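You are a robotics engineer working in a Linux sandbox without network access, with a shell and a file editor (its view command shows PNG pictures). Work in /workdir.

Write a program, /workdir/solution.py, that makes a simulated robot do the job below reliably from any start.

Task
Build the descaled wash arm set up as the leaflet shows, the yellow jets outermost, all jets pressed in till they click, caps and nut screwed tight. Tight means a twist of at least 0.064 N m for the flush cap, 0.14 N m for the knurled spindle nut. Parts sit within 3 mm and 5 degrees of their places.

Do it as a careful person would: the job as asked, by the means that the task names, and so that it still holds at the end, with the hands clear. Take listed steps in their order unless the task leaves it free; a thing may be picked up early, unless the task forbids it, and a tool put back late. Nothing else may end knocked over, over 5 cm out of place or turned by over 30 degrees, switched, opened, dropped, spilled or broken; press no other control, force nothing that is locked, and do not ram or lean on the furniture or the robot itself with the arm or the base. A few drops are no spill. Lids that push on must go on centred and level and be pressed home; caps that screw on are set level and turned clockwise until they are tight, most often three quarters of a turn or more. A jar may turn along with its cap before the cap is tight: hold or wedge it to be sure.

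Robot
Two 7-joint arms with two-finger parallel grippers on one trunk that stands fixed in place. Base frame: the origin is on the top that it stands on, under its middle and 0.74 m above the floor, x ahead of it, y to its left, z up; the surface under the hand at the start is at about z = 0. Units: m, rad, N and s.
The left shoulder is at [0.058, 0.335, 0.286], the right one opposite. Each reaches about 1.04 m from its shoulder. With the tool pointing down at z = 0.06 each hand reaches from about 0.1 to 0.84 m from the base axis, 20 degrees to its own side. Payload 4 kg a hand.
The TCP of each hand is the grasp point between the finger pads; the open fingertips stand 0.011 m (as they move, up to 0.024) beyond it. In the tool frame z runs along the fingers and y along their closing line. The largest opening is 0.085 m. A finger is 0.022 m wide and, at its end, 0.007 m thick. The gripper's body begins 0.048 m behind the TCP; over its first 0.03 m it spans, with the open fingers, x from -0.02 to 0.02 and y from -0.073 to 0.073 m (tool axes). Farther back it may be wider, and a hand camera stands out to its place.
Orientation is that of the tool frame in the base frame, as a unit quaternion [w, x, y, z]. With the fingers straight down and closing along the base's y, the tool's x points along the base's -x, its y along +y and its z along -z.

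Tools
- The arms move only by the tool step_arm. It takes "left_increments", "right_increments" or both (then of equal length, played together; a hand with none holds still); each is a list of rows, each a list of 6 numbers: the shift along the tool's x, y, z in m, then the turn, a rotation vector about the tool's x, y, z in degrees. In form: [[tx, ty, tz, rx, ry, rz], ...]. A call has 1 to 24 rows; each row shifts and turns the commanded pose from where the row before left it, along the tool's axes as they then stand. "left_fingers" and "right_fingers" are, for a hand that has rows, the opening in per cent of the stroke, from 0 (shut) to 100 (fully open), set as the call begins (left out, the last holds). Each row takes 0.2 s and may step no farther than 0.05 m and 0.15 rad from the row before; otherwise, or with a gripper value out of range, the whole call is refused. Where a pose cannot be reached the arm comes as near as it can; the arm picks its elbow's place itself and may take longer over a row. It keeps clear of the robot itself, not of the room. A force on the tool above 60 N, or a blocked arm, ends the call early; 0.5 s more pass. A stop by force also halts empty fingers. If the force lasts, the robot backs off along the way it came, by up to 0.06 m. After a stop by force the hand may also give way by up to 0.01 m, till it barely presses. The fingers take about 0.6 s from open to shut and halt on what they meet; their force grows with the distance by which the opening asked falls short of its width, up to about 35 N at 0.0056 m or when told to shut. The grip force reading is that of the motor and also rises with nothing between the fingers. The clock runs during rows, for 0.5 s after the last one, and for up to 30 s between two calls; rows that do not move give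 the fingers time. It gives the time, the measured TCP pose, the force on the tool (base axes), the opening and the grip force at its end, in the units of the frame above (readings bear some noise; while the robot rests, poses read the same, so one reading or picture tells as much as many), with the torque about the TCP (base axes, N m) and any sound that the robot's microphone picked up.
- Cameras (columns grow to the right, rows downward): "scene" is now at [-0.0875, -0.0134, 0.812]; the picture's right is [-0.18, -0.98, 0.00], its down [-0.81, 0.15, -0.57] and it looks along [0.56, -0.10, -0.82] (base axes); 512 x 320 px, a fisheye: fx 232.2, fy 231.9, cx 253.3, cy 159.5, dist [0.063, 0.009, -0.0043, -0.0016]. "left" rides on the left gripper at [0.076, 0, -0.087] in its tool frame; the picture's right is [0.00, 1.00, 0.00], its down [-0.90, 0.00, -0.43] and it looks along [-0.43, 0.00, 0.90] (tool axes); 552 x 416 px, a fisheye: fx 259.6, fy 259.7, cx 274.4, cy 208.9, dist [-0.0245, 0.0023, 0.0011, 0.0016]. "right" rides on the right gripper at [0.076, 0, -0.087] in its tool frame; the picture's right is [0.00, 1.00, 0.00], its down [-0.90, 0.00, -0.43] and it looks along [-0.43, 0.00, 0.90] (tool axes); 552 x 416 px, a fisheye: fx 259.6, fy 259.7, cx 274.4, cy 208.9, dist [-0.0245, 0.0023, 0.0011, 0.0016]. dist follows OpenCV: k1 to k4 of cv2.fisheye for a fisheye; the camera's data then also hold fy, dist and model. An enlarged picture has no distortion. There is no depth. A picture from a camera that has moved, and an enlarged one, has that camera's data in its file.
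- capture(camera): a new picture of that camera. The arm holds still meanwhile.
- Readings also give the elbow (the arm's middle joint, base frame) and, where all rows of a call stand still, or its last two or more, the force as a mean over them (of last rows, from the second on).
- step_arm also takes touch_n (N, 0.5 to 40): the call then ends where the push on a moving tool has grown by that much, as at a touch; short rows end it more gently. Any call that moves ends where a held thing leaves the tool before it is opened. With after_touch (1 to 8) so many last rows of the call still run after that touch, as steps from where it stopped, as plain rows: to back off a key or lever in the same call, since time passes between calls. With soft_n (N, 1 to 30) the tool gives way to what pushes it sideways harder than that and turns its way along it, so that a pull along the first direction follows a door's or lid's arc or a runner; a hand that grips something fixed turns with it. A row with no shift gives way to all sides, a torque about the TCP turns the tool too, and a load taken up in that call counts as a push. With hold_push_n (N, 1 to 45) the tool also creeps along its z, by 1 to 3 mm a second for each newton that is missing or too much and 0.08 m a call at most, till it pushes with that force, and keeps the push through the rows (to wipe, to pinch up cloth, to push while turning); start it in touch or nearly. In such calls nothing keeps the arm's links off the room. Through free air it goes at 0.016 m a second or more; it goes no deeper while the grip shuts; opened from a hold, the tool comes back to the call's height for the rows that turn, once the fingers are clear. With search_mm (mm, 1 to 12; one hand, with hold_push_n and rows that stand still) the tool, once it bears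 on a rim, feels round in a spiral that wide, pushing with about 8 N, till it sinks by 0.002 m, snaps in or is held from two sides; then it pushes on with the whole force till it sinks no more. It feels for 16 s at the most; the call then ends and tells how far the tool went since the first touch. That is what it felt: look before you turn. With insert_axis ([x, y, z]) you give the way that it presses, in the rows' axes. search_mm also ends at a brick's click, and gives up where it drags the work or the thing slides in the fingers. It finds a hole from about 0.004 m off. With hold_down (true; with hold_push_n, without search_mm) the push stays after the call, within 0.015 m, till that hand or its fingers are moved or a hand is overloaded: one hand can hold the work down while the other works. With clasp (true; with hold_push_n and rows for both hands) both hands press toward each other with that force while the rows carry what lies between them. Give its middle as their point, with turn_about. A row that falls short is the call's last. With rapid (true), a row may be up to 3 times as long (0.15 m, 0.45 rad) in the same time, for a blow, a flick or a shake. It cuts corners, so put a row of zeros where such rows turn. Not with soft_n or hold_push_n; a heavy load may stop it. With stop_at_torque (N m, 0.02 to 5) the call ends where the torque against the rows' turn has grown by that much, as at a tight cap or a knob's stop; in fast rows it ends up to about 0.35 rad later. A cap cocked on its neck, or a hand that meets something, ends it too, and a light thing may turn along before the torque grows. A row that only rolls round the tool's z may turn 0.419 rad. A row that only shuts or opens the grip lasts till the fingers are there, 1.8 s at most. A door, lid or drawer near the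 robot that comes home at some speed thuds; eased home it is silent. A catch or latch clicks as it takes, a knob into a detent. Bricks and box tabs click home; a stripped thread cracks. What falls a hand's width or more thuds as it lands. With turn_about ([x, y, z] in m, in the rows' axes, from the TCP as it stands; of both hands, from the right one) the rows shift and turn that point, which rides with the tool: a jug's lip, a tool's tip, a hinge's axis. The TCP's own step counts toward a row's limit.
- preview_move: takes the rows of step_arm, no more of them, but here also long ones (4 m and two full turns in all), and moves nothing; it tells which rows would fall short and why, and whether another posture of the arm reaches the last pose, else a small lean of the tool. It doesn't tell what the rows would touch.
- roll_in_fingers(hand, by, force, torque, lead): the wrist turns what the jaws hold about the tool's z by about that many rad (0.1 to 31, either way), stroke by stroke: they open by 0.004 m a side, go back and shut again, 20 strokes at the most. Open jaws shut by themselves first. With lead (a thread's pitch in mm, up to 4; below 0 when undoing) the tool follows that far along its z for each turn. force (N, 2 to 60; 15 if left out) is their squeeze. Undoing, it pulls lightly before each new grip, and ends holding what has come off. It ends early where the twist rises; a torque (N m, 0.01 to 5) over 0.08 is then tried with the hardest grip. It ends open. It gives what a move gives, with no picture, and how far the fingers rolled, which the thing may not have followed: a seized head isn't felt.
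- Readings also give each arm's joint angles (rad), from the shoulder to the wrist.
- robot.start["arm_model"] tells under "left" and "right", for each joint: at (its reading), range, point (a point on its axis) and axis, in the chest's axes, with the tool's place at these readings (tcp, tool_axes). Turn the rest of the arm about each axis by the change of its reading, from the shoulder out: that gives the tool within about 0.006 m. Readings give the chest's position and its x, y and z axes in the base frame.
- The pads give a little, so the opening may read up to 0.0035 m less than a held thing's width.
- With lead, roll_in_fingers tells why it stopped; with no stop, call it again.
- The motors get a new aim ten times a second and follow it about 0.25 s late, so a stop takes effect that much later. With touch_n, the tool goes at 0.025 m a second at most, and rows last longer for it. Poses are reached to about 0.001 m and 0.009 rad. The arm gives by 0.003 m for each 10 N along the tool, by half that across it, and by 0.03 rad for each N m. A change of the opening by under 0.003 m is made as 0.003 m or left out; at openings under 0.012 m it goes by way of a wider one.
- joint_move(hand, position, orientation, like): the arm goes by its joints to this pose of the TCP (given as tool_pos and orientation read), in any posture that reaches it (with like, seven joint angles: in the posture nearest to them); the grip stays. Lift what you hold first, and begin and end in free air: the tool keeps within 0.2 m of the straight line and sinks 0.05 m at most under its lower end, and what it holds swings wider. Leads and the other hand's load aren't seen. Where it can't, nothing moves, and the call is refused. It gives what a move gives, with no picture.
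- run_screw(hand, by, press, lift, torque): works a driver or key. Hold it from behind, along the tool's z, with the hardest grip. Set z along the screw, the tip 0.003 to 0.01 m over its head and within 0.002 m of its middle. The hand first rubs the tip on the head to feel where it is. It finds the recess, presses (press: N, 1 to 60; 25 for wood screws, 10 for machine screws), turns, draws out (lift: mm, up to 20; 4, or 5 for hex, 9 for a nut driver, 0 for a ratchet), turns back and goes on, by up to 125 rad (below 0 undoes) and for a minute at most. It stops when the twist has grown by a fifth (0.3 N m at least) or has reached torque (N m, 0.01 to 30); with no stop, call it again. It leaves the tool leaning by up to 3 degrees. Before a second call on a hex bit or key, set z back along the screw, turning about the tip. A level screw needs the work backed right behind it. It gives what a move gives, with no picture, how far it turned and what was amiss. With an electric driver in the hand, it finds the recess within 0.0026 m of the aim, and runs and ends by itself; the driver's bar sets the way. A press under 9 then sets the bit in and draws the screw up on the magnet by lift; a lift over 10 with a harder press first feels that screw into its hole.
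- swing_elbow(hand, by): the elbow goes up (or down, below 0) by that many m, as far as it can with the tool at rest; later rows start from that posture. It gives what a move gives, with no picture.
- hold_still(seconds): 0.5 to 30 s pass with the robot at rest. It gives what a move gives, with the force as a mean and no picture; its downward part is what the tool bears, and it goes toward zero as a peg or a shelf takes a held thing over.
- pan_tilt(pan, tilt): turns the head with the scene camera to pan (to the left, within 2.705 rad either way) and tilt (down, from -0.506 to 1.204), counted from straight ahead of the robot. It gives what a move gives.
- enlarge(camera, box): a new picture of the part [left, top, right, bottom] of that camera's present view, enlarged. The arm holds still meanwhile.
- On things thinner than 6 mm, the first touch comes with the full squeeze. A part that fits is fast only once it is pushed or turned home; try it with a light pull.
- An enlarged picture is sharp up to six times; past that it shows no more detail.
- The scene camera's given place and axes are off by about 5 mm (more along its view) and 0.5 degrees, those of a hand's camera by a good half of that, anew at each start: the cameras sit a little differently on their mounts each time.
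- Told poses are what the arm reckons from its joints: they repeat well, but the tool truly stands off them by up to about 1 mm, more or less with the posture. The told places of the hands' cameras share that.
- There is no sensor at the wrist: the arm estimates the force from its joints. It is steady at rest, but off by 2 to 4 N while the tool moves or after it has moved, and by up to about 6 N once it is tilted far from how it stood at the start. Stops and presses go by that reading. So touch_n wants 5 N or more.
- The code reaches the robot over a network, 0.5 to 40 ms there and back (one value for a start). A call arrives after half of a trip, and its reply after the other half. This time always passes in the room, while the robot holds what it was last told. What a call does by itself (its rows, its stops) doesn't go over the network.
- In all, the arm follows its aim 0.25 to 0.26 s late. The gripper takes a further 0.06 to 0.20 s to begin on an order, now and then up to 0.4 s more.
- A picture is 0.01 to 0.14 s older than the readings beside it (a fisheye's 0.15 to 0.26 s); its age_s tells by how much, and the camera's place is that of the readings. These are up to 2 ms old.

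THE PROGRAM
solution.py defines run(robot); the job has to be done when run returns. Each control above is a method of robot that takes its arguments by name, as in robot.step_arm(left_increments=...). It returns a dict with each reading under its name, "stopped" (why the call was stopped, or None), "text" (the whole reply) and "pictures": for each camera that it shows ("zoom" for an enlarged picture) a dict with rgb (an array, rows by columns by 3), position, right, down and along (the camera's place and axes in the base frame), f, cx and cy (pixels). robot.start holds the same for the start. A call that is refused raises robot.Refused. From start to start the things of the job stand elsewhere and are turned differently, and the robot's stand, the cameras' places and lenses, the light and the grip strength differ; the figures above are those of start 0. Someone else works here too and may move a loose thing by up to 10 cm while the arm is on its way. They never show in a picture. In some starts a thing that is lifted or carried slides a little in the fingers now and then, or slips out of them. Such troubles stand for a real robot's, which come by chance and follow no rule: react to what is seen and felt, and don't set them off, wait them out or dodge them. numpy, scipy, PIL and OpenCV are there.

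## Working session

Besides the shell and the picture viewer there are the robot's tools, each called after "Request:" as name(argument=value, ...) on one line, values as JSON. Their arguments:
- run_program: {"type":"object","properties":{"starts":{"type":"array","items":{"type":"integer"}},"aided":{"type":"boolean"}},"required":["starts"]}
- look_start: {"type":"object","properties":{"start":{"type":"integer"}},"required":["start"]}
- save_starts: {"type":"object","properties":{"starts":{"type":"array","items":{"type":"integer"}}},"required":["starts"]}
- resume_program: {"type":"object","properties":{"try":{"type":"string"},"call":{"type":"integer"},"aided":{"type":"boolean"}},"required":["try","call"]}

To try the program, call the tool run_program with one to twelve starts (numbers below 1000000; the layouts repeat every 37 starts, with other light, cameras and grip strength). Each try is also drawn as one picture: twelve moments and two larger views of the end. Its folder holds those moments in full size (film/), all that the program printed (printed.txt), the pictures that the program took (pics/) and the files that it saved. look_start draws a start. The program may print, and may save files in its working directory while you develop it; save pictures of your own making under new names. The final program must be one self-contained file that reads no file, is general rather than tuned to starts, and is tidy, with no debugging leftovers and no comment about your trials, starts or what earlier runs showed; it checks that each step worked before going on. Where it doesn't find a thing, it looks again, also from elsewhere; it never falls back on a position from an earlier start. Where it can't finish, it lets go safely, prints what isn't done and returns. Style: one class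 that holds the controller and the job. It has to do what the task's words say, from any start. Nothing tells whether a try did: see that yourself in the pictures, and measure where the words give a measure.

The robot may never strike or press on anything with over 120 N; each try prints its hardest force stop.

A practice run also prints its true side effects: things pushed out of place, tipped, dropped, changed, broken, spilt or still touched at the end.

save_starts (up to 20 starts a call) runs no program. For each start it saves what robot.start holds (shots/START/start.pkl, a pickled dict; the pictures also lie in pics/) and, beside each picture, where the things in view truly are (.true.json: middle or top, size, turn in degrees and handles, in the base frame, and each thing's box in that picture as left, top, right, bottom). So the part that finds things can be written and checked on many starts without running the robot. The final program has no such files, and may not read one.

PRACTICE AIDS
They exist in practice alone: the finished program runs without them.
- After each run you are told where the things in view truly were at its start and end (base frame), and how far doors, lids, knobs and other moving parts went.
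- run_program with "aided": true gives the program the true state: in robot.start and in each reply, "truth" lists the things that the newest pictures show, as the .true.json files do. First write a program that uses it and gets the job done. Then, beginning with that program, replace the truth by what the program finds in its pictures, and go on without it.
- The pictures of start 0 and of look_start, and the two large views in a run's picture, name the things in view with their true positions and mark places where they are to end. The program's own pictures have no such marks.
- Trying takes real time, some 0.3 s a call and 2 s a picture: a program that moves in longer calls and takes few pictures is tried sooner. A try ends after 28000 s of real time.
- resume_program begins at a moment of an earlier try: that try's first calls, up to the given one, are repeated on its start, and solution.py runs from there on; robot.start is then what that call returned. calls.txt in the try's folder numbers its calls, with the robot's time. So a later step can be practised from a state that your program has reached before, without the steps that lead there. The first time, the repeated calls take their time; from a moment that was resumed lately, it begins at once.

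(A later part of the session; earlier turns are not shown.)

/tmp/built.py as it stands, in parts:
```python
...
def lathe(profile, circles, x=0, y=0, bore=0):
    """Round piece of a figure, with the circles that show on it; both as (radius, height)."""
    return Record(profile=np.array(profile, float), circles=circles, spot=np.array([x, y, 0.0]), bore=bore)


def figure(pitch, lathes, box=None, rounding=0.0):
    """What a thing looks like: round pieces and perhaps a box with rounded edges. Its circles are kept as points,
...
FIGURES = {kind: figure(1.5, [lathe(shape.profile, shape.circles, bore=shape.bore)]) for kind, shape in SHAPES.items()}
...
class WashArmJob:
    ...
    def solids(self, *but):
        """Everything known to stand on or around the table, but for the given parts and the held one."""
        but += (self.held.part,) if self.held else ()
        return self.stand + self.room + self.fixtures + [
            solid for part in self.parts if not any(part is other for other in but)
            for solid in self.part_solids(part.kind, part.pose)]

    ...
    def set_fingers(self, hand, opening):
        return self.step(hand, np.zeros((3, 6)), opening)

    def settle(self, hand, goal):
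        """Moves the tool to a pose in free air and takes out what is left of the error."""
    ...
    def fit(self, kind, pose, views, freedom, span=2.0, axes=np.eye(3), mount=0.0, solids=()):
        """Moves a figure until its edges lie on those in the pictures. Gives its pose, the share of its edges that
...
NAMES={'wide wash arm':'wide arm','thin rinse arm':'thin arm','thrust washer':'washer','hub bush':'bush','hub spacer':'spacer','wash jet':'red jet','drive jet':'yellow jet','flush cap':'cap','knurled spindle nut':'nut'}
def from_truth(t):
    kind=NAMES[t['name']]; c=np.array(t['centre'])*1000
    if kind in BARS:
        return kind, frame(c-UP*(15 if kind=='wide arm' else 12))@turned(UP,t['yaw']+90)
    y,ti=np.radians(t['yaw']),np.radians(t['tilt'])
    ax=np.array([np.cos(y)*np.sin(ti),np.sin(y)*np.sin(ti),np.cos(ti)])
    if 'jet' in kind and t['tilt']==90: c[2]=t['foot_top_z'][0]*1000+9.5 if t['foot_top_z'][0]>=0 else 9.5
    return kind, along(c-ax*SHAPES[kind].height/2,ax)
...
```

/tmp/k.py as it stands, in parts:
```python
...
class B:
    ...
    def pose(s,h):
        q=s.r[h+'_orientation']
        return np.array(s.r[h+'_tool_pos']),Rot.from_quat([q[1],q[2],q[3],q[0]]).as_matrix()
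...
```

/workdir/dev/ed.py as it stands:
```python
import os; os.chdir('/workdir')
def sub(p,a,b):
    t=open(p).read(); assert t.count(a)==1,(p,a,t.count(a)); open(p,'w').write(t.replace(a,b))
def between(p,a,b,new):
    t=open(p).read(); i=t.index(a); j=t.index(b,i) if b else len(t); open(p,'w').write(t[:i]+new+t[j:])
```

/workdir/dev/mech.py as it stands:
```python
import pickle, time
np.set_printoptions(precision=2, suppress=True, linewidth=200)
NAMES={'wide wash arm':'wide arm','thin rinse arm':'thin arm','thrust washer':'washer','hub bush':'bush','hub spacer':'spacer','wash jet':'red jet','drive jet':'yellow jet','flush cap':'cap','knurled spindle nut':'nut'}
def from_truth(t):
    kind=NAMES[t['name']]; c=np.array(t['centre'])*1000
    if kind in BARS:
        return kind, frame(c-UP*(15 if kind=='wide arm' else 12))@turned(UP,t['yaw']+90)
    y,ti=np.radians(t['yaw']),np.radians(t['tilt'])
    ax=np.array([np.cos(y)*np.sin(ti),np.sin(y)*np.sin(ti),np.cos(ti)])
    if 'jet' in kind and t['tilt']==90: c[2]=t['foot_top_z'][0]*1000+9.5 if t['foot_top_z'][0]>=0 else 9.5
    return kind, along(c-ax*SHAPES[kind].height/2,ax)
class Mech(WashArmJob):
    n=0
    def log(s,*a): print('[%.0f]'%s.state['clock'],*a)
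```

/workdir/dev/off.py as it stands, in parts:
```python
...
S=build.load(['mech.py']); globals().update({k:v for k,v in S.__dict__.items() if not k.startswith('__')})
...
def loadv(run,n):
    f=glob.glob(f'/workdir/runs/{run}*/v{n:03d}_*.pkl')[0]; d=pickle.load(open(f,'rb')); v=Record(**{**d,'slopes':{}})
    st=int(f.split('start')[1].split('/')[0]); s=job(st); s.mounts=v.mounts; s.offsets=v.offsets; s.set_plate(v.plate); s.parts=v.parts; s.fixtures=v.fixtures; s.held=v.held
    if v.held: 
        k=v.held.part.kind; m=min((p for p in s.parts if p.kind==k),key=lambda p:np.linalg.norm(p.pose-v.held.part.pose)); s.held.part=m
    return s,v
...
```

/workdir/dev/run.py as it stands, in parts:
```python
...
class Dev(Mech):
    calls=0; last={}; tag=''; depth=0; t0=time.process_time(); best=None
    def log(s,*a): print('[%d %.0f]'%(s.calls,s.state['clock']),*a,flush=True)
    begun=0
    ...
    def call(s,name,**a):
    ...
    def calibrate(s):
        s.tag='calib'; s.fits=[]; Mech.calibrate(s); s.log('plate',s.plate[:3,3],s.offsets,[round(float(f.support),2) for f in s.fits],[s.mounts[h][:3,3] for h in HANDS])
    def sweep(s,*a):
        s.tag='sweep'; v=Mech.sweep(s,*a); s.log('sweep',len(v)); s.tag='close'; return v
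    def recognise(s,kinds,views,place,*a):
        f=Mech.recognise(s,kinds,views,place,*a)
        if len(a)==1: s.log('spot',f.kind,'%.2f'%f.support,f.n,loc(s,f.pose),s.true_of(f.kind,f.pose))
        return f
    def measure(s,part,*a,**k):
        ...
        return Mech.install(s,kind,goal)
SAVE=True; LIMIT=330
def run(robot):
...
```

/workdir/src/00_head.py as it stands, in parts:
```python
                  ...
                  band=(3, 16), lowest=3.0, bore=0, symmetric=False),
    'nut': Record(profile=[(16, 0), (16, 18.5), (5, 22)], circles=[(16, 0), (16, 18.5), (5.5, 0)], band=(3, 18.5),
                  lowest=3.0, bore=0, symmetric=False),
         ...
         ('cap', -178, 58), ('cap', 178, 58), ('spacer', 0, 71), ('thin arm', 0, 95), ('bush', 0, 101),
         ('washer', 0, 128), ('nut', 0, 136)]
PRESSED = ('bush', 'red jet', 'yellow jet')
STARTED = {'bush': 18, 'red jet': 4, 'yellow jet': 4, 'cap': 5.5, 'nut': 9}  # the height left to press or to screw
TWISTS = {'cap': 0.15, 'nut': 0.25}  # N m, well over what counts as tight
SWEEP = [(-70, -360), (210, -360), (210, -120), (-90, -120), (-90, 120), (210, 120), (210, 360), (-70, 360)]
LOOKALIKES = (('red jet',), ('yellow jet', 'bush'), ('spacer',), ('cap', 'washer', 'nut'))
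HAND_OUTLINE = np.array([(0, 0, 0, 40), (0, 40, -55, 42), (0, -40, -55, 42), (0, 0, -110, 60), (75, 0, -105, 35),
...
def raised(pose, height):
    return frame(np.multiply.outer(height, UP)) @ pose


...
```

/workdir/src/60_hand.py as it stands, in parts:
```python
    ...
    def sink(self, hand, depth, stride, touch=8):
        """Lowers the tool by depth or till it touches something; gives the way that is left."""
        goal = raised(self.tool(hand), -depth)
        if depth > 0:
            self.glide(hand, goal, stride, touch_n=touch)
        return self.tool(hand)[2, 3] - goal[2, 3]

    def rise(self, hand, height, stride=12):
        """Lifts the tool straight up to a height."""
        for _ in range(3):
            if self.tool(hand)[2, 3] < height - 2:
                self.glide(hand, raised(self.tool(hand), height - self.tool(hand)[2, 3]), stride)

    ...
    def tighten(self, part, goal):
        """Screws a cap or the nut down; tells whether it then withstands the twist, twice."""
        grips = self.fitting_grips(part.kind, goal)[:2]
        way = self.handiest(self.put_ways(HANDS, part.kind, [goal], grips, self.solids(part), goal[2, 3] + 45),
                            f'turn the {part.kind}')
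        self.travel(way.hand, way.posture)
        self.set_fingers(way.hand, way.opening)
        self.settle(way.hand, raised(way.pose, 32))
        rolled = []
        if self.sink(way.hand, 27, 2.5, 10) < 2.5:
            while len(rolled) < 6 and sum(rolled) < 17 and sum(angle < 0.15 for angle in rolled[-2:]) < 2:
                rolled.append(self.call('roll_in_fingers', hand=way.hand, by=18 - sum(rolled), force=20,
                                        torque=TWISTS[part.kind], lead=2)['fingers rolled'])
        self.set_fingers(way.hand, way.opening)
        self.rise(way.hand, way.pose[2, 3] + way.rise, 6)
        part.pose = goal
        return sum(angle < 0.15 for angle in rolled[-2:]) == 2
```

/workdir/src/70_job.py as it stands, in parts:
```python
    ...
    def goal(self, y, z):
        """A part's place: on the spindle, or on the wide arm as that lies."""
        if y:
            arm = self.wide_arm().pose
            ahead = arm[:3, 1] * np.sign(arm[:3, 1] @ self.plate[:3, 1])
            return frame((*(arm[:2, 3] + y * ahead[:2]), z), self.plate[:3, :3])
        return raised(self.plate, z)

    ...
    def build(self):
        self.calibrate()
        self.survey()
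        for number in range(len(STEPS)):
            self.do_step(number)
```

View /tmp/v.png

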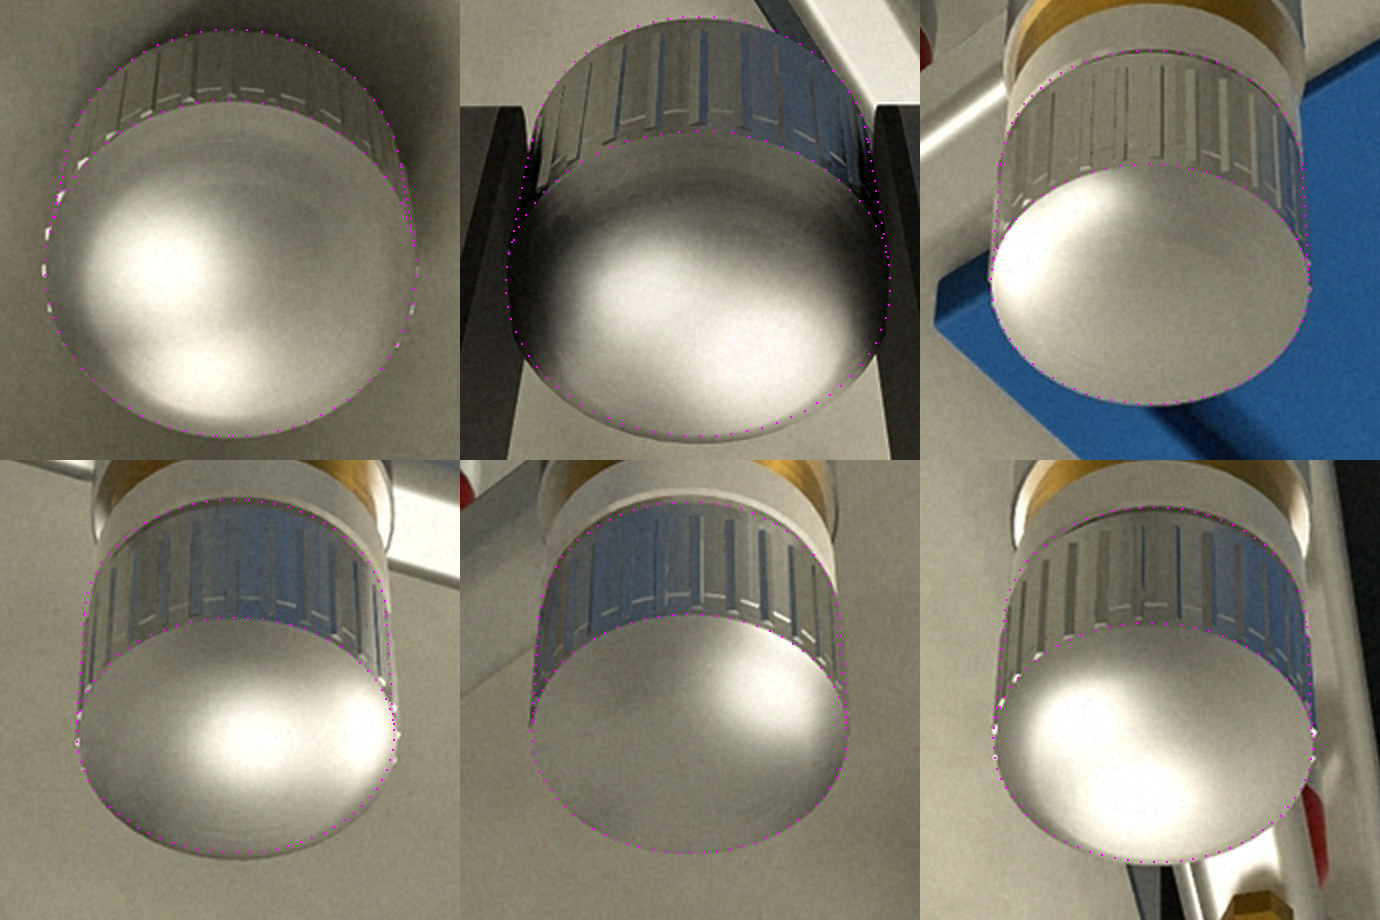

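```bash
cd /workdir; cat > /tmp/a.py <<'EOF'
from off import *
for r,h,h0 in ((16,18.5,0),(15.8,19.5,0),(15.7,20,0),(15.6,20.5,0),(15.8,20,0.5),(15.6,20,0.5),(15.8,19.5,0.5)):
    S.FIGURES['nut']=figure(1.5,[lathe([(r,0),(r,h),(5,22.5)],[(r,h0),(r,h),(5.5,0)])])
    out=[]
    for ns in ((139,),(140,),(141,142),(143,144),(145,146),(147,148),(149,150),(151,152),(153,154),(155,156)):
        vs=[loadv('029',n) for n in ns]; s=vs[0][0]; vs=[v for _,v in vs]
        T=[from_truth(t) for t in vs[0].truth if NAMES.get(t['name'])=='nut'][0][1]
        f=s.fit('nut',T,vs,(2,2,2,2,2,0),2.0)
        out.append((f.support,(f.pose-T)[2,3]))
    print(r,h,h0,np.mean(out,0),np.array(out)[:,1])
EOF
./pp /tmp/a.py
```

```text
16 18.5 0 [0.76 0.84] [ 0.82 -0.34  1.13  1.1   1.25  0.79  0.78  1.08  0.85  0.92]
15.8 19.5 0 [0.74 0.43] [ 0.96  0.45  0.33  0.39  0.48 -0.04  0.2   0.38  0.65  0.53]
15.7 20 0 [0.72 0.2 ] [ 1.11  0.09 -0.03  0.05  0.13 -0.43  0.31  0.05  0.4   0.38]
15.6 20.5 0 [ 0.68 -0.08] [ 1.15 -0.24 -0.35 -0.29 -0.25 -0.76  0.   -0.26  0.06  0.15]
15.8 20 0.5 [0.74 0.03] [ 0.6   0.   -0.14 -0.07  0.03 -0.52  0.11 -0.07  0.24  0.12]
15.6 20 0.5 [0.68 0.08] [ 2.    0.89  0.06 -0.13 -0.3  -0.6  -0.23 -0.4  -0.33 -0.14]
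15.8 19.5 0.5 [0.73 0.32] [ 1.19  0.8   0.34  0.2   0.2  -0.07  0.04  0.19  0.13  0.24]
```

```bash
cd /workdir; cat > /tmp/e.py <<'EOF'
from ed import *
D='src/00_head.py'; H='src/60_hand.py'; J='src/70_job.py'
sub(D,"""profile=[(16, 0), (16, 18.5), (5, 22)], circles=[(16, 0), (16, 18.5), (5.5, 0)], band=(3, 18.5),""","""profile=[(15.9, 0), (15.9, 20), (5, 22)], circles=[(15.9, 0.5), (15.9, 20), (5.5, 0)], band=(3, 19),""")
sub(D,"('nut', 0, 136)]","('nut', 0, 137)]")
sub(D,"'cap': 5.5, 'nut': 9}","'cap': 5.5, 'nut': 12}")
sub(D,"TWISTS = {'cap': 0.15, 'nut': 0.25}  # N m, well over what counts as tight\n","TWISTS = {'cap': 0.15, 'nut': 0.25}  # N m, well over what counts as tight\nPITCHES = {'cap': 2.0, 'nut': 1.5}\n")
between(H,"        self.settle(way.hand, raised(way.pose, 32))","        self.set_fingers(way.hand, way.opening)\n        self.rise(way.hand, way.pose[2, 3] + way.rise, 6)",'''        above = np.clip(part.pose[2, 3] - goal[2, 3], 1, STARTED[part.kind]) + 1
        self.settle(way.hand, raised(way.pose, above + 25))
        rolled, angle = [], 2 * math.pi * (above + 2) / PITCHES[part.kind]
        if self.sink(way.hand, 25, 2.5, 10) < 2.5:
            while len(rolled) < 12 and sum(rolled) < angle - 0.5 and sum(turn < 0.15 for turn in rolled[-2:]) < 2:
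                rolled.append(self.call('roll_in_fingers', hand=way.hand, by=min(angle - sum(rolled), 25), force=20,
                                        torque=TWISTS[part.kind], lead=PITCHES[part.kind])['fingers rolled'])
''')
sub(H,"return sum(angle < 0.15 for angle in rolled[-2:]) == 2","return sum(turn < 0.15 for turn in rolled[-2:]) == 2")
sub(H,"self.solids(part), goal[2, 3] + 45),","self.solids(part), goal[2, 3] + 50),")
R='dev/run.py'
sub(R,"""print('[%d %.0f]'%(s.calls,s.state['clock']),*a,flush=True)""","""print('[%d %.0f]'%(s.calls,s.state['clock']),*a,flush=True,file=LOG)""")
sub(R,"""    s.fits=[]
    try: s.build(); s.log('DONE')
    except Exception: traceback.print_exc(file=sys.stdout); s.log('FAILED')""","""    s.fits=[]
    global LOG,print
    LOG=open('log.txt','w'); out=sys.stdout; import builtins
    def print(*a,file=None,**k): builtins.print(*a,file=LOG,**k) if file else (builtins.print('[%d] TROUBLE'%s.calls,*a,file=LOG,flush=True))
    try: s.build(); s.log('DONE cpu %.0f'%(time.process_time()-s.t0)); builtins.print('DONE')
    except Exception as e: traceback.print_exc(file=LOG); s.log('FAILED'); builtins.print('FAILED',sum(p.placed for p in s.parts),repr(e))
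    LOG.close()""")
sub(R,"LIMIT=330","LIMIT=450")
EOF
./pp /tmp/e.py; ./mk; df -h /workdir | tail -1; du -sh runs/029_start0 runs/027_start0
```

```text
/dev/vda        252G  3.5G   78G   5% /
81M	runs/029_start0
261M	runs/027_start0
```

Request:
run_program(starts=[1,2,3,4,5,6,7,8,9,10,11,12], aided=true)

```text
start 1: the program ran to its end; ended at 2325 s after 1179 calls; force stops 0; side effects: none; picture: runs/030_start1/film.png
truly, at the start (base frame, m): wide wash arm middle [0.186, -0.043, 0.02], turned -97.0 degrees; thin rinse arm middle [0.343, 0.002, 0.026], turned -80.0 degrees; thrust washer middle [0.464, 0.166, 0.004], turned 3.0 degrees; thrust washer middle [0.278, 0.269, 0.012], turned -68.0 degrees; hub bush middle [0.17, 0.314, 0.014], turned -80.0 degrees; hub bush middle [0.342, 0.252, 0.022], turned 35.0 degrees; hub spacer middle [0.375, 0.412, 0.012], turned 9.0 degrees; drive jet middle [0.377, -0.447, 0.01], turned 84.0 degrees; wash jet middle [0.323, -0.45, 0.01], turned 96.0 degrees; wash jet middle [0.488, -0.335, 0.01], turned 161.0 degrees; wash jet middle [0.304, -0.399, 0.01], turned -13.0 degrees; wash jet middle [0.526, -0.314, 0.01], turned 50.0 degrees; drive jet middle [0.428, -0.017, 0.015], turned 117.0 degrees; flush cap middle [0.452, -0.165, 0.009], turned 17.0 degrees; flush cap middle [0.346, -0.326, 0.017], turned 20.0 degrees; knurled spindle nut middle [0.144, 0.208, 0.011], turned -173.0 degrees
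truly, at the end (base frame, m): wide wash arm middle [0.26, -0.02, 0.053], turned -90.0 degrees; thin rinse arm middle [0.26, -0.02, 0.107], turned -90.0 degrees; thrust washer middle [0.26, -0.02, 0.034], turned -31.0 degrees; thrust washer middle [0.26, -0.02, 0.132], turned -68.0 degrees; hub bush middle [0.26, -0.02, 0.115], turned -21.0 degrees; hub bush middle [0.26, -0.02, 0.058], turned -42.0 degrees; hub spacer middle [0.26, -0.02, 0.083], turned -111.0 degrees; drive jet middle [0.261, 0.112, 0.072], turned 165.0 degrees; wash jet middle [0.26, -0.112, 0.072], turned -2.0 degrees; wash jet middle [0.26, -0.072, 0.072], turned -1.0 degrees; wash jet middle [0.26, 0.072, 0.072], turned 37.0 degrees; wash jet middle [0.26, 0.032, 0.072], turned -16.0 degrees; drive jet middle [0.259, -0.152, 0.072], turned -40.0 degrees; flush cap middle [0.261, 0.158, 0.067], turned 63.0 degrees; flush cap middle [0.259, -0.198, 0.067], turned 36.0 degrees; knurled spindle nut middle [0.26, -0.02, 0.148], turned 157.0 degrees
DONE

start 2: the program ran to its end; ended at 1064 s after 619 calls; force stops 0; side effects: none; picture: runs/030_start2/film.png
truly, at the start (base frame, m): wide wash arm middle [0.388, -0.02, 0.029], turned -89.0 degrees; thin rinse arm middle [0.458, -0.018, 0.026], turned -89.0 degrees; thrust washer middle [0.129, 0.194, 0.004], turned -171.0 degrees; thrust washer middle [0.208, 0.092, 0.004], turned -104.0 degrees; hub bush middle [0.352, 0.34, 0.022], turned 28.0 degrees; hub bush middle [0.392, 0.447, 0.014], turned 132.0 degrees; hub spacer middle [0.143, 0.054, 0.012], turned 51.0 degrees; drive jet middle [0.166, -0.349, 0.01], turned -87.0 degrees; wash jet middle [0.249, -0.426, 0.01], turned -113.0 degrees; wash jet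 middle [0.415, -0.242, 0.009], turned 87.0 degrees; wash jet middle [0.163, -0.106, 0.01], turned -96.0 degrees; wash jet middle [0.281, -0.096, 0.02], turned -21.0 degrees; drive jet middle [0.327, -0.409, 0.009], turned -117.0 degrees; flush cap middle [0.102, -0.13, 0.009], turned -70.0 degrees; flush cap middle [0.315, -0.344, 0.017], turned 27.0 degrees; knurled spindle nut middle [0.494, 0.339, 0.015], turned -68.0 degrees
truly, at the end (base frame, m): wide wash arm middle [0.26, -0.019, 0.053], turned -90.0 degrees; thin rinse arm middle [0.458, -0.018, 0.026], turned -89.0 degrees; thrust washer middle [0.129, 0.194, 0.004], turned -171.0 degrees; thrust washer middle [0.26, -0.02, 0.034], turned -134.0 degrees; hub bush middle [0.26, -0.019, 0.058], turned -77.0 degrees; hub bush middle [0.392, 0.447, 0.014], turned 132.0 degrees; hub spacer middle [0.143, 0.054, 0.012], turned 51.0 degrees; drive jet middle [0.166, -0.349, 0.01], turned -87.0 degrees; wash jet middle [0.26, 0.033, 0.072], turned -1.0 degrees; wash jet middle [0.415, -0.242, 0.009], turned 87.0 degrees; wash jet middle [0.163, -0.106, 0.01], turned -96.0 degrees; wash jet middle [0.26, -0.071, 0.072], turned -55.0 degrees; drive jet middle [0.327, -0.409, 0.009], turned -117.0 degrees; flush cap middle [0.102, -0.13, 0.009], turned -70.0 degrees; flush cap middle [0.315, -0.344, 0.017], turned 27.0 degrees; knurled spindle nut middle [0.494, 0.339, 0.015], turned -68.0 degrees
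FAILED 5 Trouble('the red jet could not be fitted')

start 3: the program ran to its end; ended at 2286 s after 1189 calls; force stops 0; side effects: none; picture: runs/030_start3/film.png
truly, at the start (base frame, m): wide wash arm middle [0.355, -0.012, 0.029], turned -90.0 degrees; thin rinse arm middle [0.425, -0.012, 0.026], turned -90.0 degrees; thrust washer middle [0.276, 0.036, 0.014], turned 160.0 degrees; thrust washer middle [0.261, 0.301, 0.012], turned -55.0 degrees; hub bush middle [0.357, 0.385, 0.014], turned 54.0 degrees; hub bush middle [0.07, 0.096, 0.014], turned 128.0 degrees; hub spacer middle [0.514, 0.205, 0.012], turned 19.0 degrees; drive jet middle [0.476, -0.065, 0.01], turned -68.0 degrees; wash jet middle [0.346, -0.362, 0.018], turned 157.0 degrees; wash jet middle [0.162, -0.034, 0.01], turned -178.0 degrees; wash jet middle [0.196, -0.189, 0.01], turned 170.0 degrees; wash jet middle [0.433, -0.274, 0.018], turned 155.0 degrees; drive jet middle [0.39, -0.412, 0.01], turned -114.0 degrees; flush cap middle [0.309, -0.289, 0.017], turned 130.0 degrees; flush cap middle [0.191, -0.254, 0.014], turned -81.0 degrees; knurled spindle nut middle [0.286, 0.415, 0.011], turned -87.0 degrees
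truly, at the end (base frame, m): wide wash arm middle [0.26, -0.02, 0.053], turned -90.0 degrees; thin rinse arm middle [0.26, -0.021, 0.107], turned -90.0 degrees; thrust washer middle [0.26, -0.02, 0.034], turned 168.0 degrees; thrust washer middle [0.26, -0.02, 0.132], turned -72.0 degrees; hub bush middle [0.26, -0.02, 0.115], turned -36.0 degrees; hub bush middle [0.26, -0.02, 0.058], turned 112.0 degrees; hub spacer middle [0.261, -0.02, 0.083], turned -27.0 degrees; drive jet middle [0.26, -0.152, 0.072], turned -31.0 degrees; wash jet middle [0.26, -0.112, 0.072], turned -35.0 degrees; wash jet middle [0.26, 0.072, 0.072], turned -11.0 degrees; wash jet middle [0.26, -0.072, 0.072], turned -165.0 degrees; wash jet middle [0.26, 0.032, 0.072], turned 0.0 degrees; drive jet middle [0.26, 0.112, 0.072], turned 15.0 degrees; flush cap middle [0.26, 0.158, 0.067], turned -139.0 degrees; flush cap middle [0.26, -0.198, 0.067], turned -12.0 degrees; knurled spindle nut middle [0.26, -0.02, 0.148], turned 78.0 degrees
DONE

start 4: the program ran to its end; ended at 2236 s after 1185 calls; force stops 0; side effects: none; picture: runs/030_start4/film.png
truly, at the start (base frame, m): wide wash arm middle [0.358, 0.08, 0.029], turned -90.0 degrees; thin rinse arm middle [0.454, 0.077, 0.021], turned -84.0 degrees; thrust washer middle [0.12, 0.115, 0.004], turned -138.0 degrees; thrust washer middle [0.463, 0.324, 0.009], turned 116.0 degrees; hub bush middle [0.331, 0.512, 0.014], turned -137.0 degrees; hub bush middle [0.234, 0.373, 0.022], turned -5.0 degrees; hub spacer middle [0.332, 0.318, 0.02], turned 119.0 degrees; drive jet middle [0.357, -0.219, 0.018], turned -66.0 degrees; wash jet middle [0.468, -0.141, 0.01], turned 14.0 degrees; wash jet middle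 [0.209, -0.308, 0.01], turned 42.0 degrees; wash jet middle [0.279, -0.323, 0.009], turned 123.0 degrees; wash jet middle [0.451, -0.296, 0.01], turned -82.0 degrees; drive jet middle [0.518, -0.309, 0.01], turned -104.0 degrees; flush cap middle [0.354, -0.338, 0.009], turned 96.0 degrees; flush cap middle [0.125, -0.213, 0.009], turned -90.0 degrees; knurled spindle nut middle [0.255, 0.421, 0.019], turned 13.0 degrees
truly, at the end (base frame, m): wide wash arm middle [0.26, 0.079, 0.053], turned -90.0 degrees; thin rinse arm middle [0.26, 0.08, 0.107], turned -89.0 degrees; thrust washer middle [0.26, 0.08, 0.034], turned 168.0 degrees; thrust washer middle [0.26, 0.08, 0.132], turned 78.0 degrees; hub bush middle [0.26, 0.08, 0.115], turned 121.0 degrees; hub bush middle [0.26, 0.079, 0.058], turned 41.0 degrees; hub spacer middle [0.26, 0.08, 0.083], turned 164.0 degrees; drive jet middle [0.259, -0.053, 0.072], turned -15.0 degrees; wash jet middle [0.26, 0.027, 0.072], turned -30.0 degrees; wash jet middle [0.26, 0.131, 0.072], turned 0.0 degrees; wash jet middle [0.26, -0.013, 0.072], turned -166.0 degrees; wash jet middle [0.26, 0.171, 0.072], turned 26.0 degrees; drive jet middle [0.26, 0.211, 0.072], turned 0.0 degrees; flush cap middle [0.261, 0.257, 0.067], turned -128.0 degrees; flush cap middle [0.259, -0.099, 0.067], turned -73.0 degrees; knurled spindle nut middle [0.26, 0.08, 0.148], turned 164.0 degrees
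DONE

start 5: the program ran to its end; ended at 1104 s after 665 calls; force stops 0; side effects: none; picture: runs/030_start5/film.png
truly, at the start (base frame, m): wide wash arm middle [0.368, -0.129, 0.029], turned -92.0 degrees; thin rinse arm middle [0.438, -0.131, 0.026], turned -92.0 degrees; thrust washer middle [0.524, 0.179, 0.004], turned -153.0 degrees; thrust washer middle [0.219, 0.076, 0.011], turned 72.0 degrees; hub bush middle [0.168, 0.208, 0.014], turned 142.0 degrees; hub bush middle [0.23, -0.041, 0.024], turned -123.0 degrees; hub spacer middle [0.153, 0.144, 0.012], turned -102.0 degrees; drive jet middle [0.29, -0.081, 0.02], turned 156.0 degrees; wash jet middle [0.176, -0.415, 0.01], turned -131.0 degrees; wash jet middle [0.187, -0.209, 0.01], turned 123.0 degrees; wash jet middle [0.183, -0.486, 0.01], turned 148.0 degrees; wash jet middle [0.268, -0.243, 0.02], turned -40.0 degrees; drive jet middle [0.156, -0.151, 0.01], turned -21.0 degrees; flush cap middle [0.424, -0.536, 0.009], turned -40.0 degrees; flush cap middle [0.331, -0.54, 0.009], turned 55.0 degrees; knurled spindle nut middle [0.117, -0.054, 0.011], turned 5.0 degrees
truly, at the end (base frame, m): wide wash arm middle [0.26, -0.121, 0.053], turned -90.0 degrees; thin rinse arm middle [0.438, -0.131, 0.026], turned -92.0 degrees; thrust washer middle [0.524, 0.179, 0.004], turned -153.0 degrees; thrust washer middle [0.26, -0.119, 0.034], turned 106.0 degrees; hub bush middle [0.26, -0.12, 0.058], turned 20.0 degrees; hub bush middle [0.52, 0.1, 0.014], turned -49.0 degrees; hub spacer middle [0.153, 0.144, 0.012], turned -102.0 degrees; drive jet middle [0.508, 0.024, 0.009], turned 30.0 degrees; wash jet middle [0.26, -0.069, 0.072], turned 135.0 degrees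; wash jet middle [0.26, -0.173, 0.072], turned -180.0 degrees; wash jet middle [0.261, -0.213, 0.072], turned -53.0 degrees; wash jet middle [0.268, -0.243, 0.02], turned -40.0 degrees; drive jet middle [0.156, -0.151, 0.01], turned -21.0 degrees; flush cap middle [0.424, -0.536, 0.009], turned -40.0 degrees; flush cap middle [0.331, -0.54, 0.009], turned 55.0 degrees; knurled spindle nut middle [0.117, -0.054, 0.011], turned 5.0 degrees
FAILED 6 Trouble('the red jet could not be fitted')

start 6: the program ran to its end; ended at 1241 s after 722 calls; force stops 0; side effects: none; picture: runs/030_start6/film.png
truly, at the start (base frame, m): wide wash arm middle [0.351, 0.07, 0.029], turned -90.0 degrees; thin rinse arm middle [0.421, 0.07, 0.026], turned -90.0 degrees; thrust washer middle [0.483, 0.333, 0.008], turned -122.0 degrees; thrust washer middle [0.558, 0.474, 0.004], turned 145.0 degrees; hub bush middle [0.131, 0.394, 0.014], turned -62.0 degrees; hub bush middle [0.37, 0.338, 0.022], turned -129.0 degrees; hub spacer middle [0.24, 0.189, 0.022], turned -12.0 degrees; drive jet middle [0.195, 0.04, 0.01], turned 179.0 degrees; wash jet middle [0.402, -0.306, 0.017], turned -46.0 degrees; wash jet middle [0.237, -0.178, 0.01], turned 46.0 degrees; wash jet middle [0.2, -0.334, 0.01], turned 100.0 degrees; wash jet middle [0.246, -0.307, 0.018], turned 158.0 degrees; drive jet middle [0.481, -0.046, 0.01], turned 2.0 degrees; flush cap middle [0.283, -0.045, 0.019], turned -102.0 degrees; flush cap middle [0.079, -0.16, 0.009], turned 27.0 degrees; knurled spindle nut middle [0.106, 0.234, 0.011], turned 109.0 degrees
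truly, at the end (base frame, m): wide wash arm middle [0.26, 0.08, 0.053], turned -90.0 degrees; thin rinse arm middle [0.42, 0.07, 0.026], turned -90.0 degrees; thrust washer middle [0.26, 0.081, 0.034], turned 75.0 degrees; thrust washer middle [0.558, 0.474, 0.004], turned 145.0 degrees; hub bush middle [0.131, 0.394, 0.014], turned -62.0 degrees; hub bush middle [0.26, 0.08, 0.058], turned -69.0 degrees; hub spacer middle [0.119, 0.139, 0.012], turned 33.0 degrees; drive jet middle [0.195, 0.04, 0.01], turned 179.0 degrees; wash jet middle [0.51, -0.057, 0.01], turned -137.0 degrees; wash jet middle [0.26, 0.028, 0.072], turned -19.0 degrees; wash jet middle [0.26, -0.012, 0.072], turned -15.0 degrees; wash jet middle [0.259, 0.132, 0.072], turned -46.0 degrees; drive jet middle [0.481, -0.046, 0.01], turned 2.0 degrees; flush cap middle [0.121, -0.08, 0.009], turned -161.0 degrees; flush cap middle [0.079, -0.16, 0.009], turned 27.0 degrees; knurled spindle nut middle [0.106, 0.234, 0.011], turned 109.0 degrees
FAILED 6 Trouble('the red jet could not be fitted')

start 7: the program ran to its end; ended at 1260 s after 709 calls; force stops 0; side effects: none; picture: runs/030_start7/film.png
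truly, at the start (base frame, m): wide wash arm middle [0.39, -0.102, 0.029], turned -92.0 degrees; thin rinse arm middle [0.46, -0.105, 0.026], turned -92.0 degrees; thrust washer middle [0.332, 0.203, 0.012], turned 102.0 degrees; thrust washer middle [0.078, -0.033, 0.004], turned -107.0 degrees; hub bush middle [0.319, 0.283, 0.014], turned -79.0 degrees; hub bush middle [0.169, 0.278, 0.014], turned 96.0 degrees; hub spacer middle [0.155, 0.188, 0.012], turned 131.0 degrees; drive jet middle [0.305, -0.501, 0.01], turned -158.0 degrees; wash jet middle [0.161, -0.156, 0.01], turned -81.0 degrees; wash jet middle [0.291, -0.337, 0.013], turned 84.0 degrees; wash jet middle [0.172, -0.306, 0.01], turned -163.0 degrees; wash jet middle [0.496, -0.381, 0.01], turned -177.0 degrees; drive jet middle [0.274, -0.076, 0.02], turned -90.0 degrees; flush cap middle [0.215, -0.206, 0.014], turned -104.0 degrees; flush cap middle [0.442, -0.403, 0.017], turned -45.0 degrees; knurled spindle nut middle [0.475, 0.285, 0.011], turned 115.0 degrees
truly, at the end (base frame, m): wide wash arm middle [0.259, -0.12, 0.053], turned -90.0 degrees; thin rinse arm middle [0.46, -0.105, 0.026], turned -92.0 degrees; thrust washer middle [0.332, 0.203, 0.012], turned 102.0 degrees; thrust washer middle [0.26, -0.12, 0.034], turned -46.0 degrees; hub bush middle [0.26, -0.12, 0.058], turned -169.0 degrees; hub bush middle [0.169, 0.278, 0.014], turned 96.0 degrees; hub spacer middle [0.155, 0.188, 0.012], turned 131.0 degrees; drive jet middle [0.305, -0.501, 0.01], turned -158.0 degrees; wash jet middle [0.259, -0.068, 0.072], turned -1.0 degrees; wash jet middle [0.291, -0.337, 0.013], turned 84.0 degrees; wash jet middle [0.259, -0.212, 0.072], turned -176.0 degrees; wash jet middle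 [0.259, -0.172, 0.072], turned -29.0 degrees; drive jet middle [0.122, -0.083, 0.01], turned -60.0 degrees; flush cap middle [0.101, -0.198, 0.009], turned -62.0 degrees; flush cap middle [0.442, -0.403, 0.017], turned -45.0 degrees; knurled spindle nut middle [0.475, 0.285, 0.011], turned 115.0 degrees
FAILED 6 Trouble('the red jet could not be fitted')

start 8: the program ran to its end; ended at 2407 s after 1251 calls; force stops 0; side effects: none; picture: runs/030_start8/film.png
truly, at the start (base frame, m): wide wash arm middle [0.381, 0.041, 0.029], turned -93.0 degrees; thin rinse arm middle [0.45, 0.037, 0.026], turned -93.0 degrees; thrust washer middle [0.477, 0.283, 0.009], turned -133.0 degrees; thrust washer middle [0.269, 0.084, 0.014], turned -17.0 degrees; hub bush middle [0.531, 0.361, 0.014], turned 140.0 degrees; hub bush middle [0.265, 0.45, 0.014], turned 135.0 degrees; hub spacer middle [0.279, 0.221, 0.022], turned -50.0 degrees; drive jet middle [0.48, -0.244, 0.01], turned -179.0 degrees; wash jet middle [0.507, -0.258, 0.01], turned 141.0 degrees; wash jet middle [0.199, -0.251, 0.018], turned -142.0 degrees; wash jet middle [0.284, -0.215, 0.018], turned -132.0 degrees; wash jet middle [0.358, -0.286, 0.018], turned -167.0 degrees; drive jet middle [0.334, -0.391, 0.01], turned -115.0 degrees; flush cap middle [0.209, -0.322, 0.013], turned 15.0 degrees; flush cap middle [0.289, -0.05, 0.019], turned -127.0 degrees; knurled spindle nut middle [0.365, 0.478, 0.011], turned 24.0 degrees
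truly, at the end (base frame, m): wide wash arm middle [0.26, 0.03, 0.053], turned -90.0 degrees; thin rinse arm middle [0.26, 0.03, 0.107], turned -90.0 degrees; thrust washer middle [0.26, 0.03, 0.132], turned 165.0 degrees; thrust washer middle [0.26, 0.03, 0.034], turned -30.0 degrees; hub bush middle [0.26, 0.03, 0.115], turned 92.0 degrees; hub bush middle [0.26, 0.03, 0.058], turned 60.0 degrees; hub spacer middle [0.26, 0.03, 0.083], turned -50.0 degrees; drive jet middle [0.26, -0.102, 0.072], turned 20.0 degrees; wash jet middle [0.26, 0.082, 0.072], turned -16.0 degrees; wash jet middle [0.26, 0.122, 0.072], turned 27.0 degrees; wash jet middle [0.26, -0.062, 0.072], turned 16.0 degrees; wash jet middle [0.26, -0.022, 0.072], turned -45.0 degrees; drive jet middle [0.26, 0.162, 0.072], turned 14.0 degrees; flush cap middle [0.261, 0.208, 0.067], turned 138.0 degrees; flush cap middle [0.26, -0.148, 0.067], turned -136.0 degrees; knurled spindle nut middle [0.26, 0.03, 0.148], turned -97.0 degrees
DONE

start 9: the program ran to its end; ended at 2286 s after 1173 calls; force stops 0; side effects: none; picture: runs/030_start9/film.png
truly, at the start (base frame, m): wide wash arm middle [0.362, -0.009, 0.029], turned -91.0 degrees; thin rinse arm middle [0.432, -0.01, 0.026], turned -91.0 degrees; thrust washer middle [0.339, 0.4, 0.004], turned 85.0 degrees; thrust washer middle [0.47, 0.409, 0.004], turned -26.0 degrees; hub bush middle [0.509, 0.276, 0.014], turned -73.0 degrees; hub bush middle [0.244, 0.156, 0.024], turned 33.0 degrees; hub spacer middle [0.162, 0.244, 0.016], turned 95.0 degrees; drive jet middle [0.156, -0.258, 0.01], turned 116.0 degrees; wash jet middle [0.242, -0.078, 0.02], turned 60.0 degrees; wash jet middle [0.374, -0.412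, 0.01], turned 122.0 degrees; wash jet middle [0.186, -0.308, 0.01], turned -83.0 degrees; wash jet middle [0.472, -0.119, 0.01], turned -175.0 degrees; drive jet middle [0.523, -0.37, 0.01], turned 171.0 degrees; flush cap middle [0.306, -0.164, 0.014], turned 15.0 degrees; flush cap middle [0.434, -0.421, 0.009], turned -15.0 degrees; knurled spindle nut middle [0.22, 0.326, 0.019], turned -57.0 degrees
truly, at the end (base frame, m): wide wash arm middle [0.26, -0.02, 0.053], turned -90.0 degrees; thin rinse arm middle [0.26, -0.02, 0.107], turned -90.0 degrees; thrust washer middle [0.26, -0.021, 0.034], turned 180.0 degrees; thrust washer middle [0.26, -0.019, 0.132], turned -113.0 degrees; hub bush middle [0.26, -0.02, 0.115], turned -134.0 degrees; hub bush middle [0.26, -0.02, 0.058], turned 108.0 degrees; hub spacer middle [0.26, -0.021, 0.083], turned 174.0 degrees; drive jet middle [0.26, -0.152, 0.072], turned -15.0 degrees; wash jet middle [0.26, -0.072, 0.072], turned -141.0 degrees; wash jet middle [0.261, 0.072, 0.072], turned 15.0 degrees; wash jet middle [0.26, -0.112, 0.072], turned -31.0 degrees; wash jet middle [0.26, 0.032, 0.072], turned 30.0 degrees; drive jet middle [0.261, 0.112, 0.072], turned 15.0 degrees; flush cap middle [0.26, -0.198, 0.067], turned -16.0 degrees; flush cap middle [0.261, 0.158, 0.067], turned 61.0 degrees; knurled spindle nut middle [0.26, -0.02, 0.148], turned -71.0 degrees
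DONE

start 10: the program ran to its end; ended at 1255 s after 750 calls; force stops 0; side effects: none; picture: runs/030_start10/film.png
truly, at the start (base frame, m): wide wash arm middle [0.367, 0.295, 0.029], turned -100.0 degrees; thin rinse arm middle [0.436, 0.283, 0.026], turned -100.0 degrees; thrust washer middle [0.077, 0.436, 0.004], turned -152.0 degrees; thrust washer middle [0.408, 0.729, 0.004], turned -163.0 degrees; hub bush middle [0.405, 0.58, 0.022], turned 60.0 degrees; hub bush middle [0.264, 0.359, 0.024], turned -110.0 degrees; hub spacer middle [0.55, 0.64, 0.012], turned 8.0 degrees; drive jet middle [0.202, 0.281, 0.01], turned 42.0 degrees; wash jet middle [0.429, 0.037, 0.018], turned -102.0 degrees; wash jet middle [0.155, 0.134, 0.01], turned -70.0 degrees; wash jet middle [0.506, -0.122, 0.01], turned 147.0 degrees; wash jet middle [0.323, 0.045, 0.018], turned -110.0 degrees; drive jet middle [0.216, -0.111, 0.01], turned 4.0 degrees; flush cap middle [0.244, 0.199, 0.019], turned 50.0 degrees; flush cap middle [0.379, -0.122, 0.009], turned 176.0 degrees; knurled spindle nut middle [0.249, 0.642, 0.019], turned -106.0 degrees
truly, at the end (base frame, m): wide wash arm middle [0.26, 0.28, 0.053], turned -90.0 degrees; thin rinse arm middle [0.436, 0.283, 0.026], turned -100.0 degrees; thrust washer middle [0.26, 0.28, 0.034], turned -164.0 degrees; thrust washer middle [0.408, 0.729, 0.004], turned -163.0 degrees; hub bush middle [0.26, 0.28, 0.058], turned -50.0 degrees; hub bush middle [0.281, 0.72, 0.014], turned 39.0 degrees; hub spacer middle [0.55, 0.64, 0.012], turned 8.0 degrees; drive jet middle [0.202, 0.281, 0.01], turned 42.0 degrees; wash jet middle [0.26, 0.188, 0.072], turned -67.0 degrees; wash jet middle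 [0.26, 0.228, 0.072], turned -91.0 degrees; wash jet middle [0.26, 0.372, 0.072], turned 15.0 degrees; wash jet middle [0.26, 0.332, 0.072], turned 30.0 degrees; drive jet middle [0.26, 0.148, 0.072], turned -90.0 degrees; flush cap middle [0.079, 0.101, 0.009], turned 50.0 degrees; flush cap middle [0.379, -0.122, 0.009], turned 176.0 degrees; knurled spindle nut middle [0.249, 0.642, 0.019], turned -106.0 degrees
FAILED 8 Trouble('the yellow jet could not be fitted')

start 11: the program ran to its end; ended at 1018 s after 599 calls; force stops 0; side effects: none; picture: runs/030_start11/film.png
truly, at the start (base frame, m): wide wash arm middle [0.379, -0.116, 0.029], turned -89.0 degrees; thin rinse arm middle [0.47, -0.097, 0.026], turned 91.0 degrees; thrust washer middle [0.205, 0.198, 0.012], turned 68.0 degrees; thrust washer middle [0.249, 0.336, 0.004], turned -30.0 degrees; hub bush middle [0.268, -0.154, 0.024], turned -116.0 degrees; hub bush middle [0.273, 0.199, 0.022], turned 150.0 degrees; hub spacer middle [0.402, 0.313, 0.012], turned -96.0 degrees; drive jet middle [0.174, -0.439, 0.01], turned -26.0 degrees; wash jet middle [0.285, -0.294, 0.02], turned -25.0 degrees; wash jet middle [0.516, -0.41, 0.01], turned 28.0 degrees; wash jet middle [0.429, -0.456, 0.018], turned -173.0 degrees; wash jet middle [0.33, -0.523, 0.01], turned -128.0 degrees; drive jet middle [0.161, -0.12, 0.01], turned -160.0 degrees; flush cap middle [0.215, -0.208, 0.015], turned -77.0 degrees; flush cap middle [0.437, -0.379, 0.017], turned 157.0 degrees; knurled spindle nut middle [0.212, 0.133, 0.019], turned 36.0 degrees
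truly, at the end (base frame, m): wide wash arm middle [0.26, -0.12, 0.053], turned -90.0 degrees; thin rinse arm middle [0.47, -0.097, 0.026], turned 91.0 degrees; thrust washer middle [0.26, -0.12, 0.034], turned -25.0 degrees; thrust washer middle [0.249, 0.336, 0.004], turned -30.0 degrees; hub bush middle [0.26, -0.12, 0.058], turned -40.0 degrees; hub bush middle [0.273, 0.199, 0.022], turned 150.0 degrees; hub spacer middle [0.402, 0.313, 0.012], turned -96.0 degrees; drive jet middle [0.174, -0.439, 0.01], turned -26.0 degrees; wash jet middle [0.285, -0.294, 0.02], turned -25.0 degrees; wash jet middle [0.26, -0.068, 0.072], turned -16.0 degrees; wash jet middle [0.26, -0.172, 0.072], turned -45.0 degrees; wash jet middle [0.26, -0.212, 0.072], turned -60.0 degrees; drive jet middle [0.161, -0.12, 0.01], turned -160.0 degrees; flush cap middle [0.52, 0.18, 0.009], turned 120.0 degrees; flush cap middle [0.437, -0.379, 0.017], turned 157.0 degrees; knurled spindle nut middle [0.212, 0.133, 0.019], turned 36.0 degrees
FAILED 6 Trouble('the red jet could not be fitted')

start 12: the program ran to its end; ended at 931 s after 522 calls; force stops 0; side effects: none; picture: runs/030_start12/film.png
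truly, at the start (base frame, m): wide wash arm middle [0.358, 0.48, 0.029], turned -90.0 degrees; thin rinse arm middle [0.428, 0.48, 0.026], turned -90.0 degrees; thrust washer middle [0.397, 0.721, 0.012], turned -99.0 degrees; thrust washer middle [0.019, 0.637, 0.004], turned 172.0 degrees; hub bush middle [0.047, 0.567, 0.014], turned -167.0 degrees; hub bush middle [0.317, 0.906, 0.014], turned 50.0 degrees; hub spacer middle [0.233, 0.737, 0.02], turned -27.0 degrees; drive jet middle [0.166, 0.357, 0.01], turned -74.0 degrees; wash jet middle [0.167, 0.121, 0.01], turned 58.0 degrees; wash jet middle [0.514, 0.203, 0.01], turned 30.0 degrees; wash jet middle [0.349, 0.213, 0.01], turned 5.0 degrees; wash jet middle [0.275, 0.22, 0.009], turned 132.0 degrees; drive jet middle [0.345, 0.08, 0.018], turned 93.0 degrees; flush cap middle [0.209, 0.238, 0.009], turned -178.0 degrees; flush cap middle [0.306, 0.06, 0.017], turned -125.0 degrees; knurled spindle nut middle [0.469, 0.737, 0.019], turned -30.0 degrees
truly, at the end (base frame, m): wide wash arm middle [0.26, 0.481, 0.053], turned -90.0 degrees; thin rinse arm middle [0.428, 0.48, 0.026], turned -90.0 degrees; thrust washer middle [0.26, 0.48, 0.034], turned -160.0 degrees; thrust washer middle [0.019, 0.637, 0.004], turned 172.0 degrees; hub bush middle [0.26, 0.481, 0.058], turned -169.0 degrees; hub bush middle [0.317, 0.906, 0.014], turned 50.0 degrees; hub spacer middle [0.233, 0.737, 0.02], turned -27.0 degrees; drive jet middle [0.166, 0.357, 0.01], turned -74.0 degrees; wash jet middle [0.167, 0.121, 0.01], turned 58.0 degrees; wash jet middle [0.514, 0.203, 0.01], turned 30.0 degrees; wash jet middle [0.349, 0.213, 0.01], turned 5.0 degrees; wash jet middle [0.275, 0.22, 0.009], turned 132.0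 degrees; drive jet middle [0.345, 0.08, 0.018], turned 93.0 degrees; flush cap middle [0.209, 0.238, 0.009], turned -178.0 degrees; flush cap middle [0.306, 0.06, 0.017], turned -125.0 degrees; knurled spindle nut middle [0.469, 0.737, 0.019], turned -30.0 degrees
FAILED 3 Trouble('the red jet could not be fitted')
```

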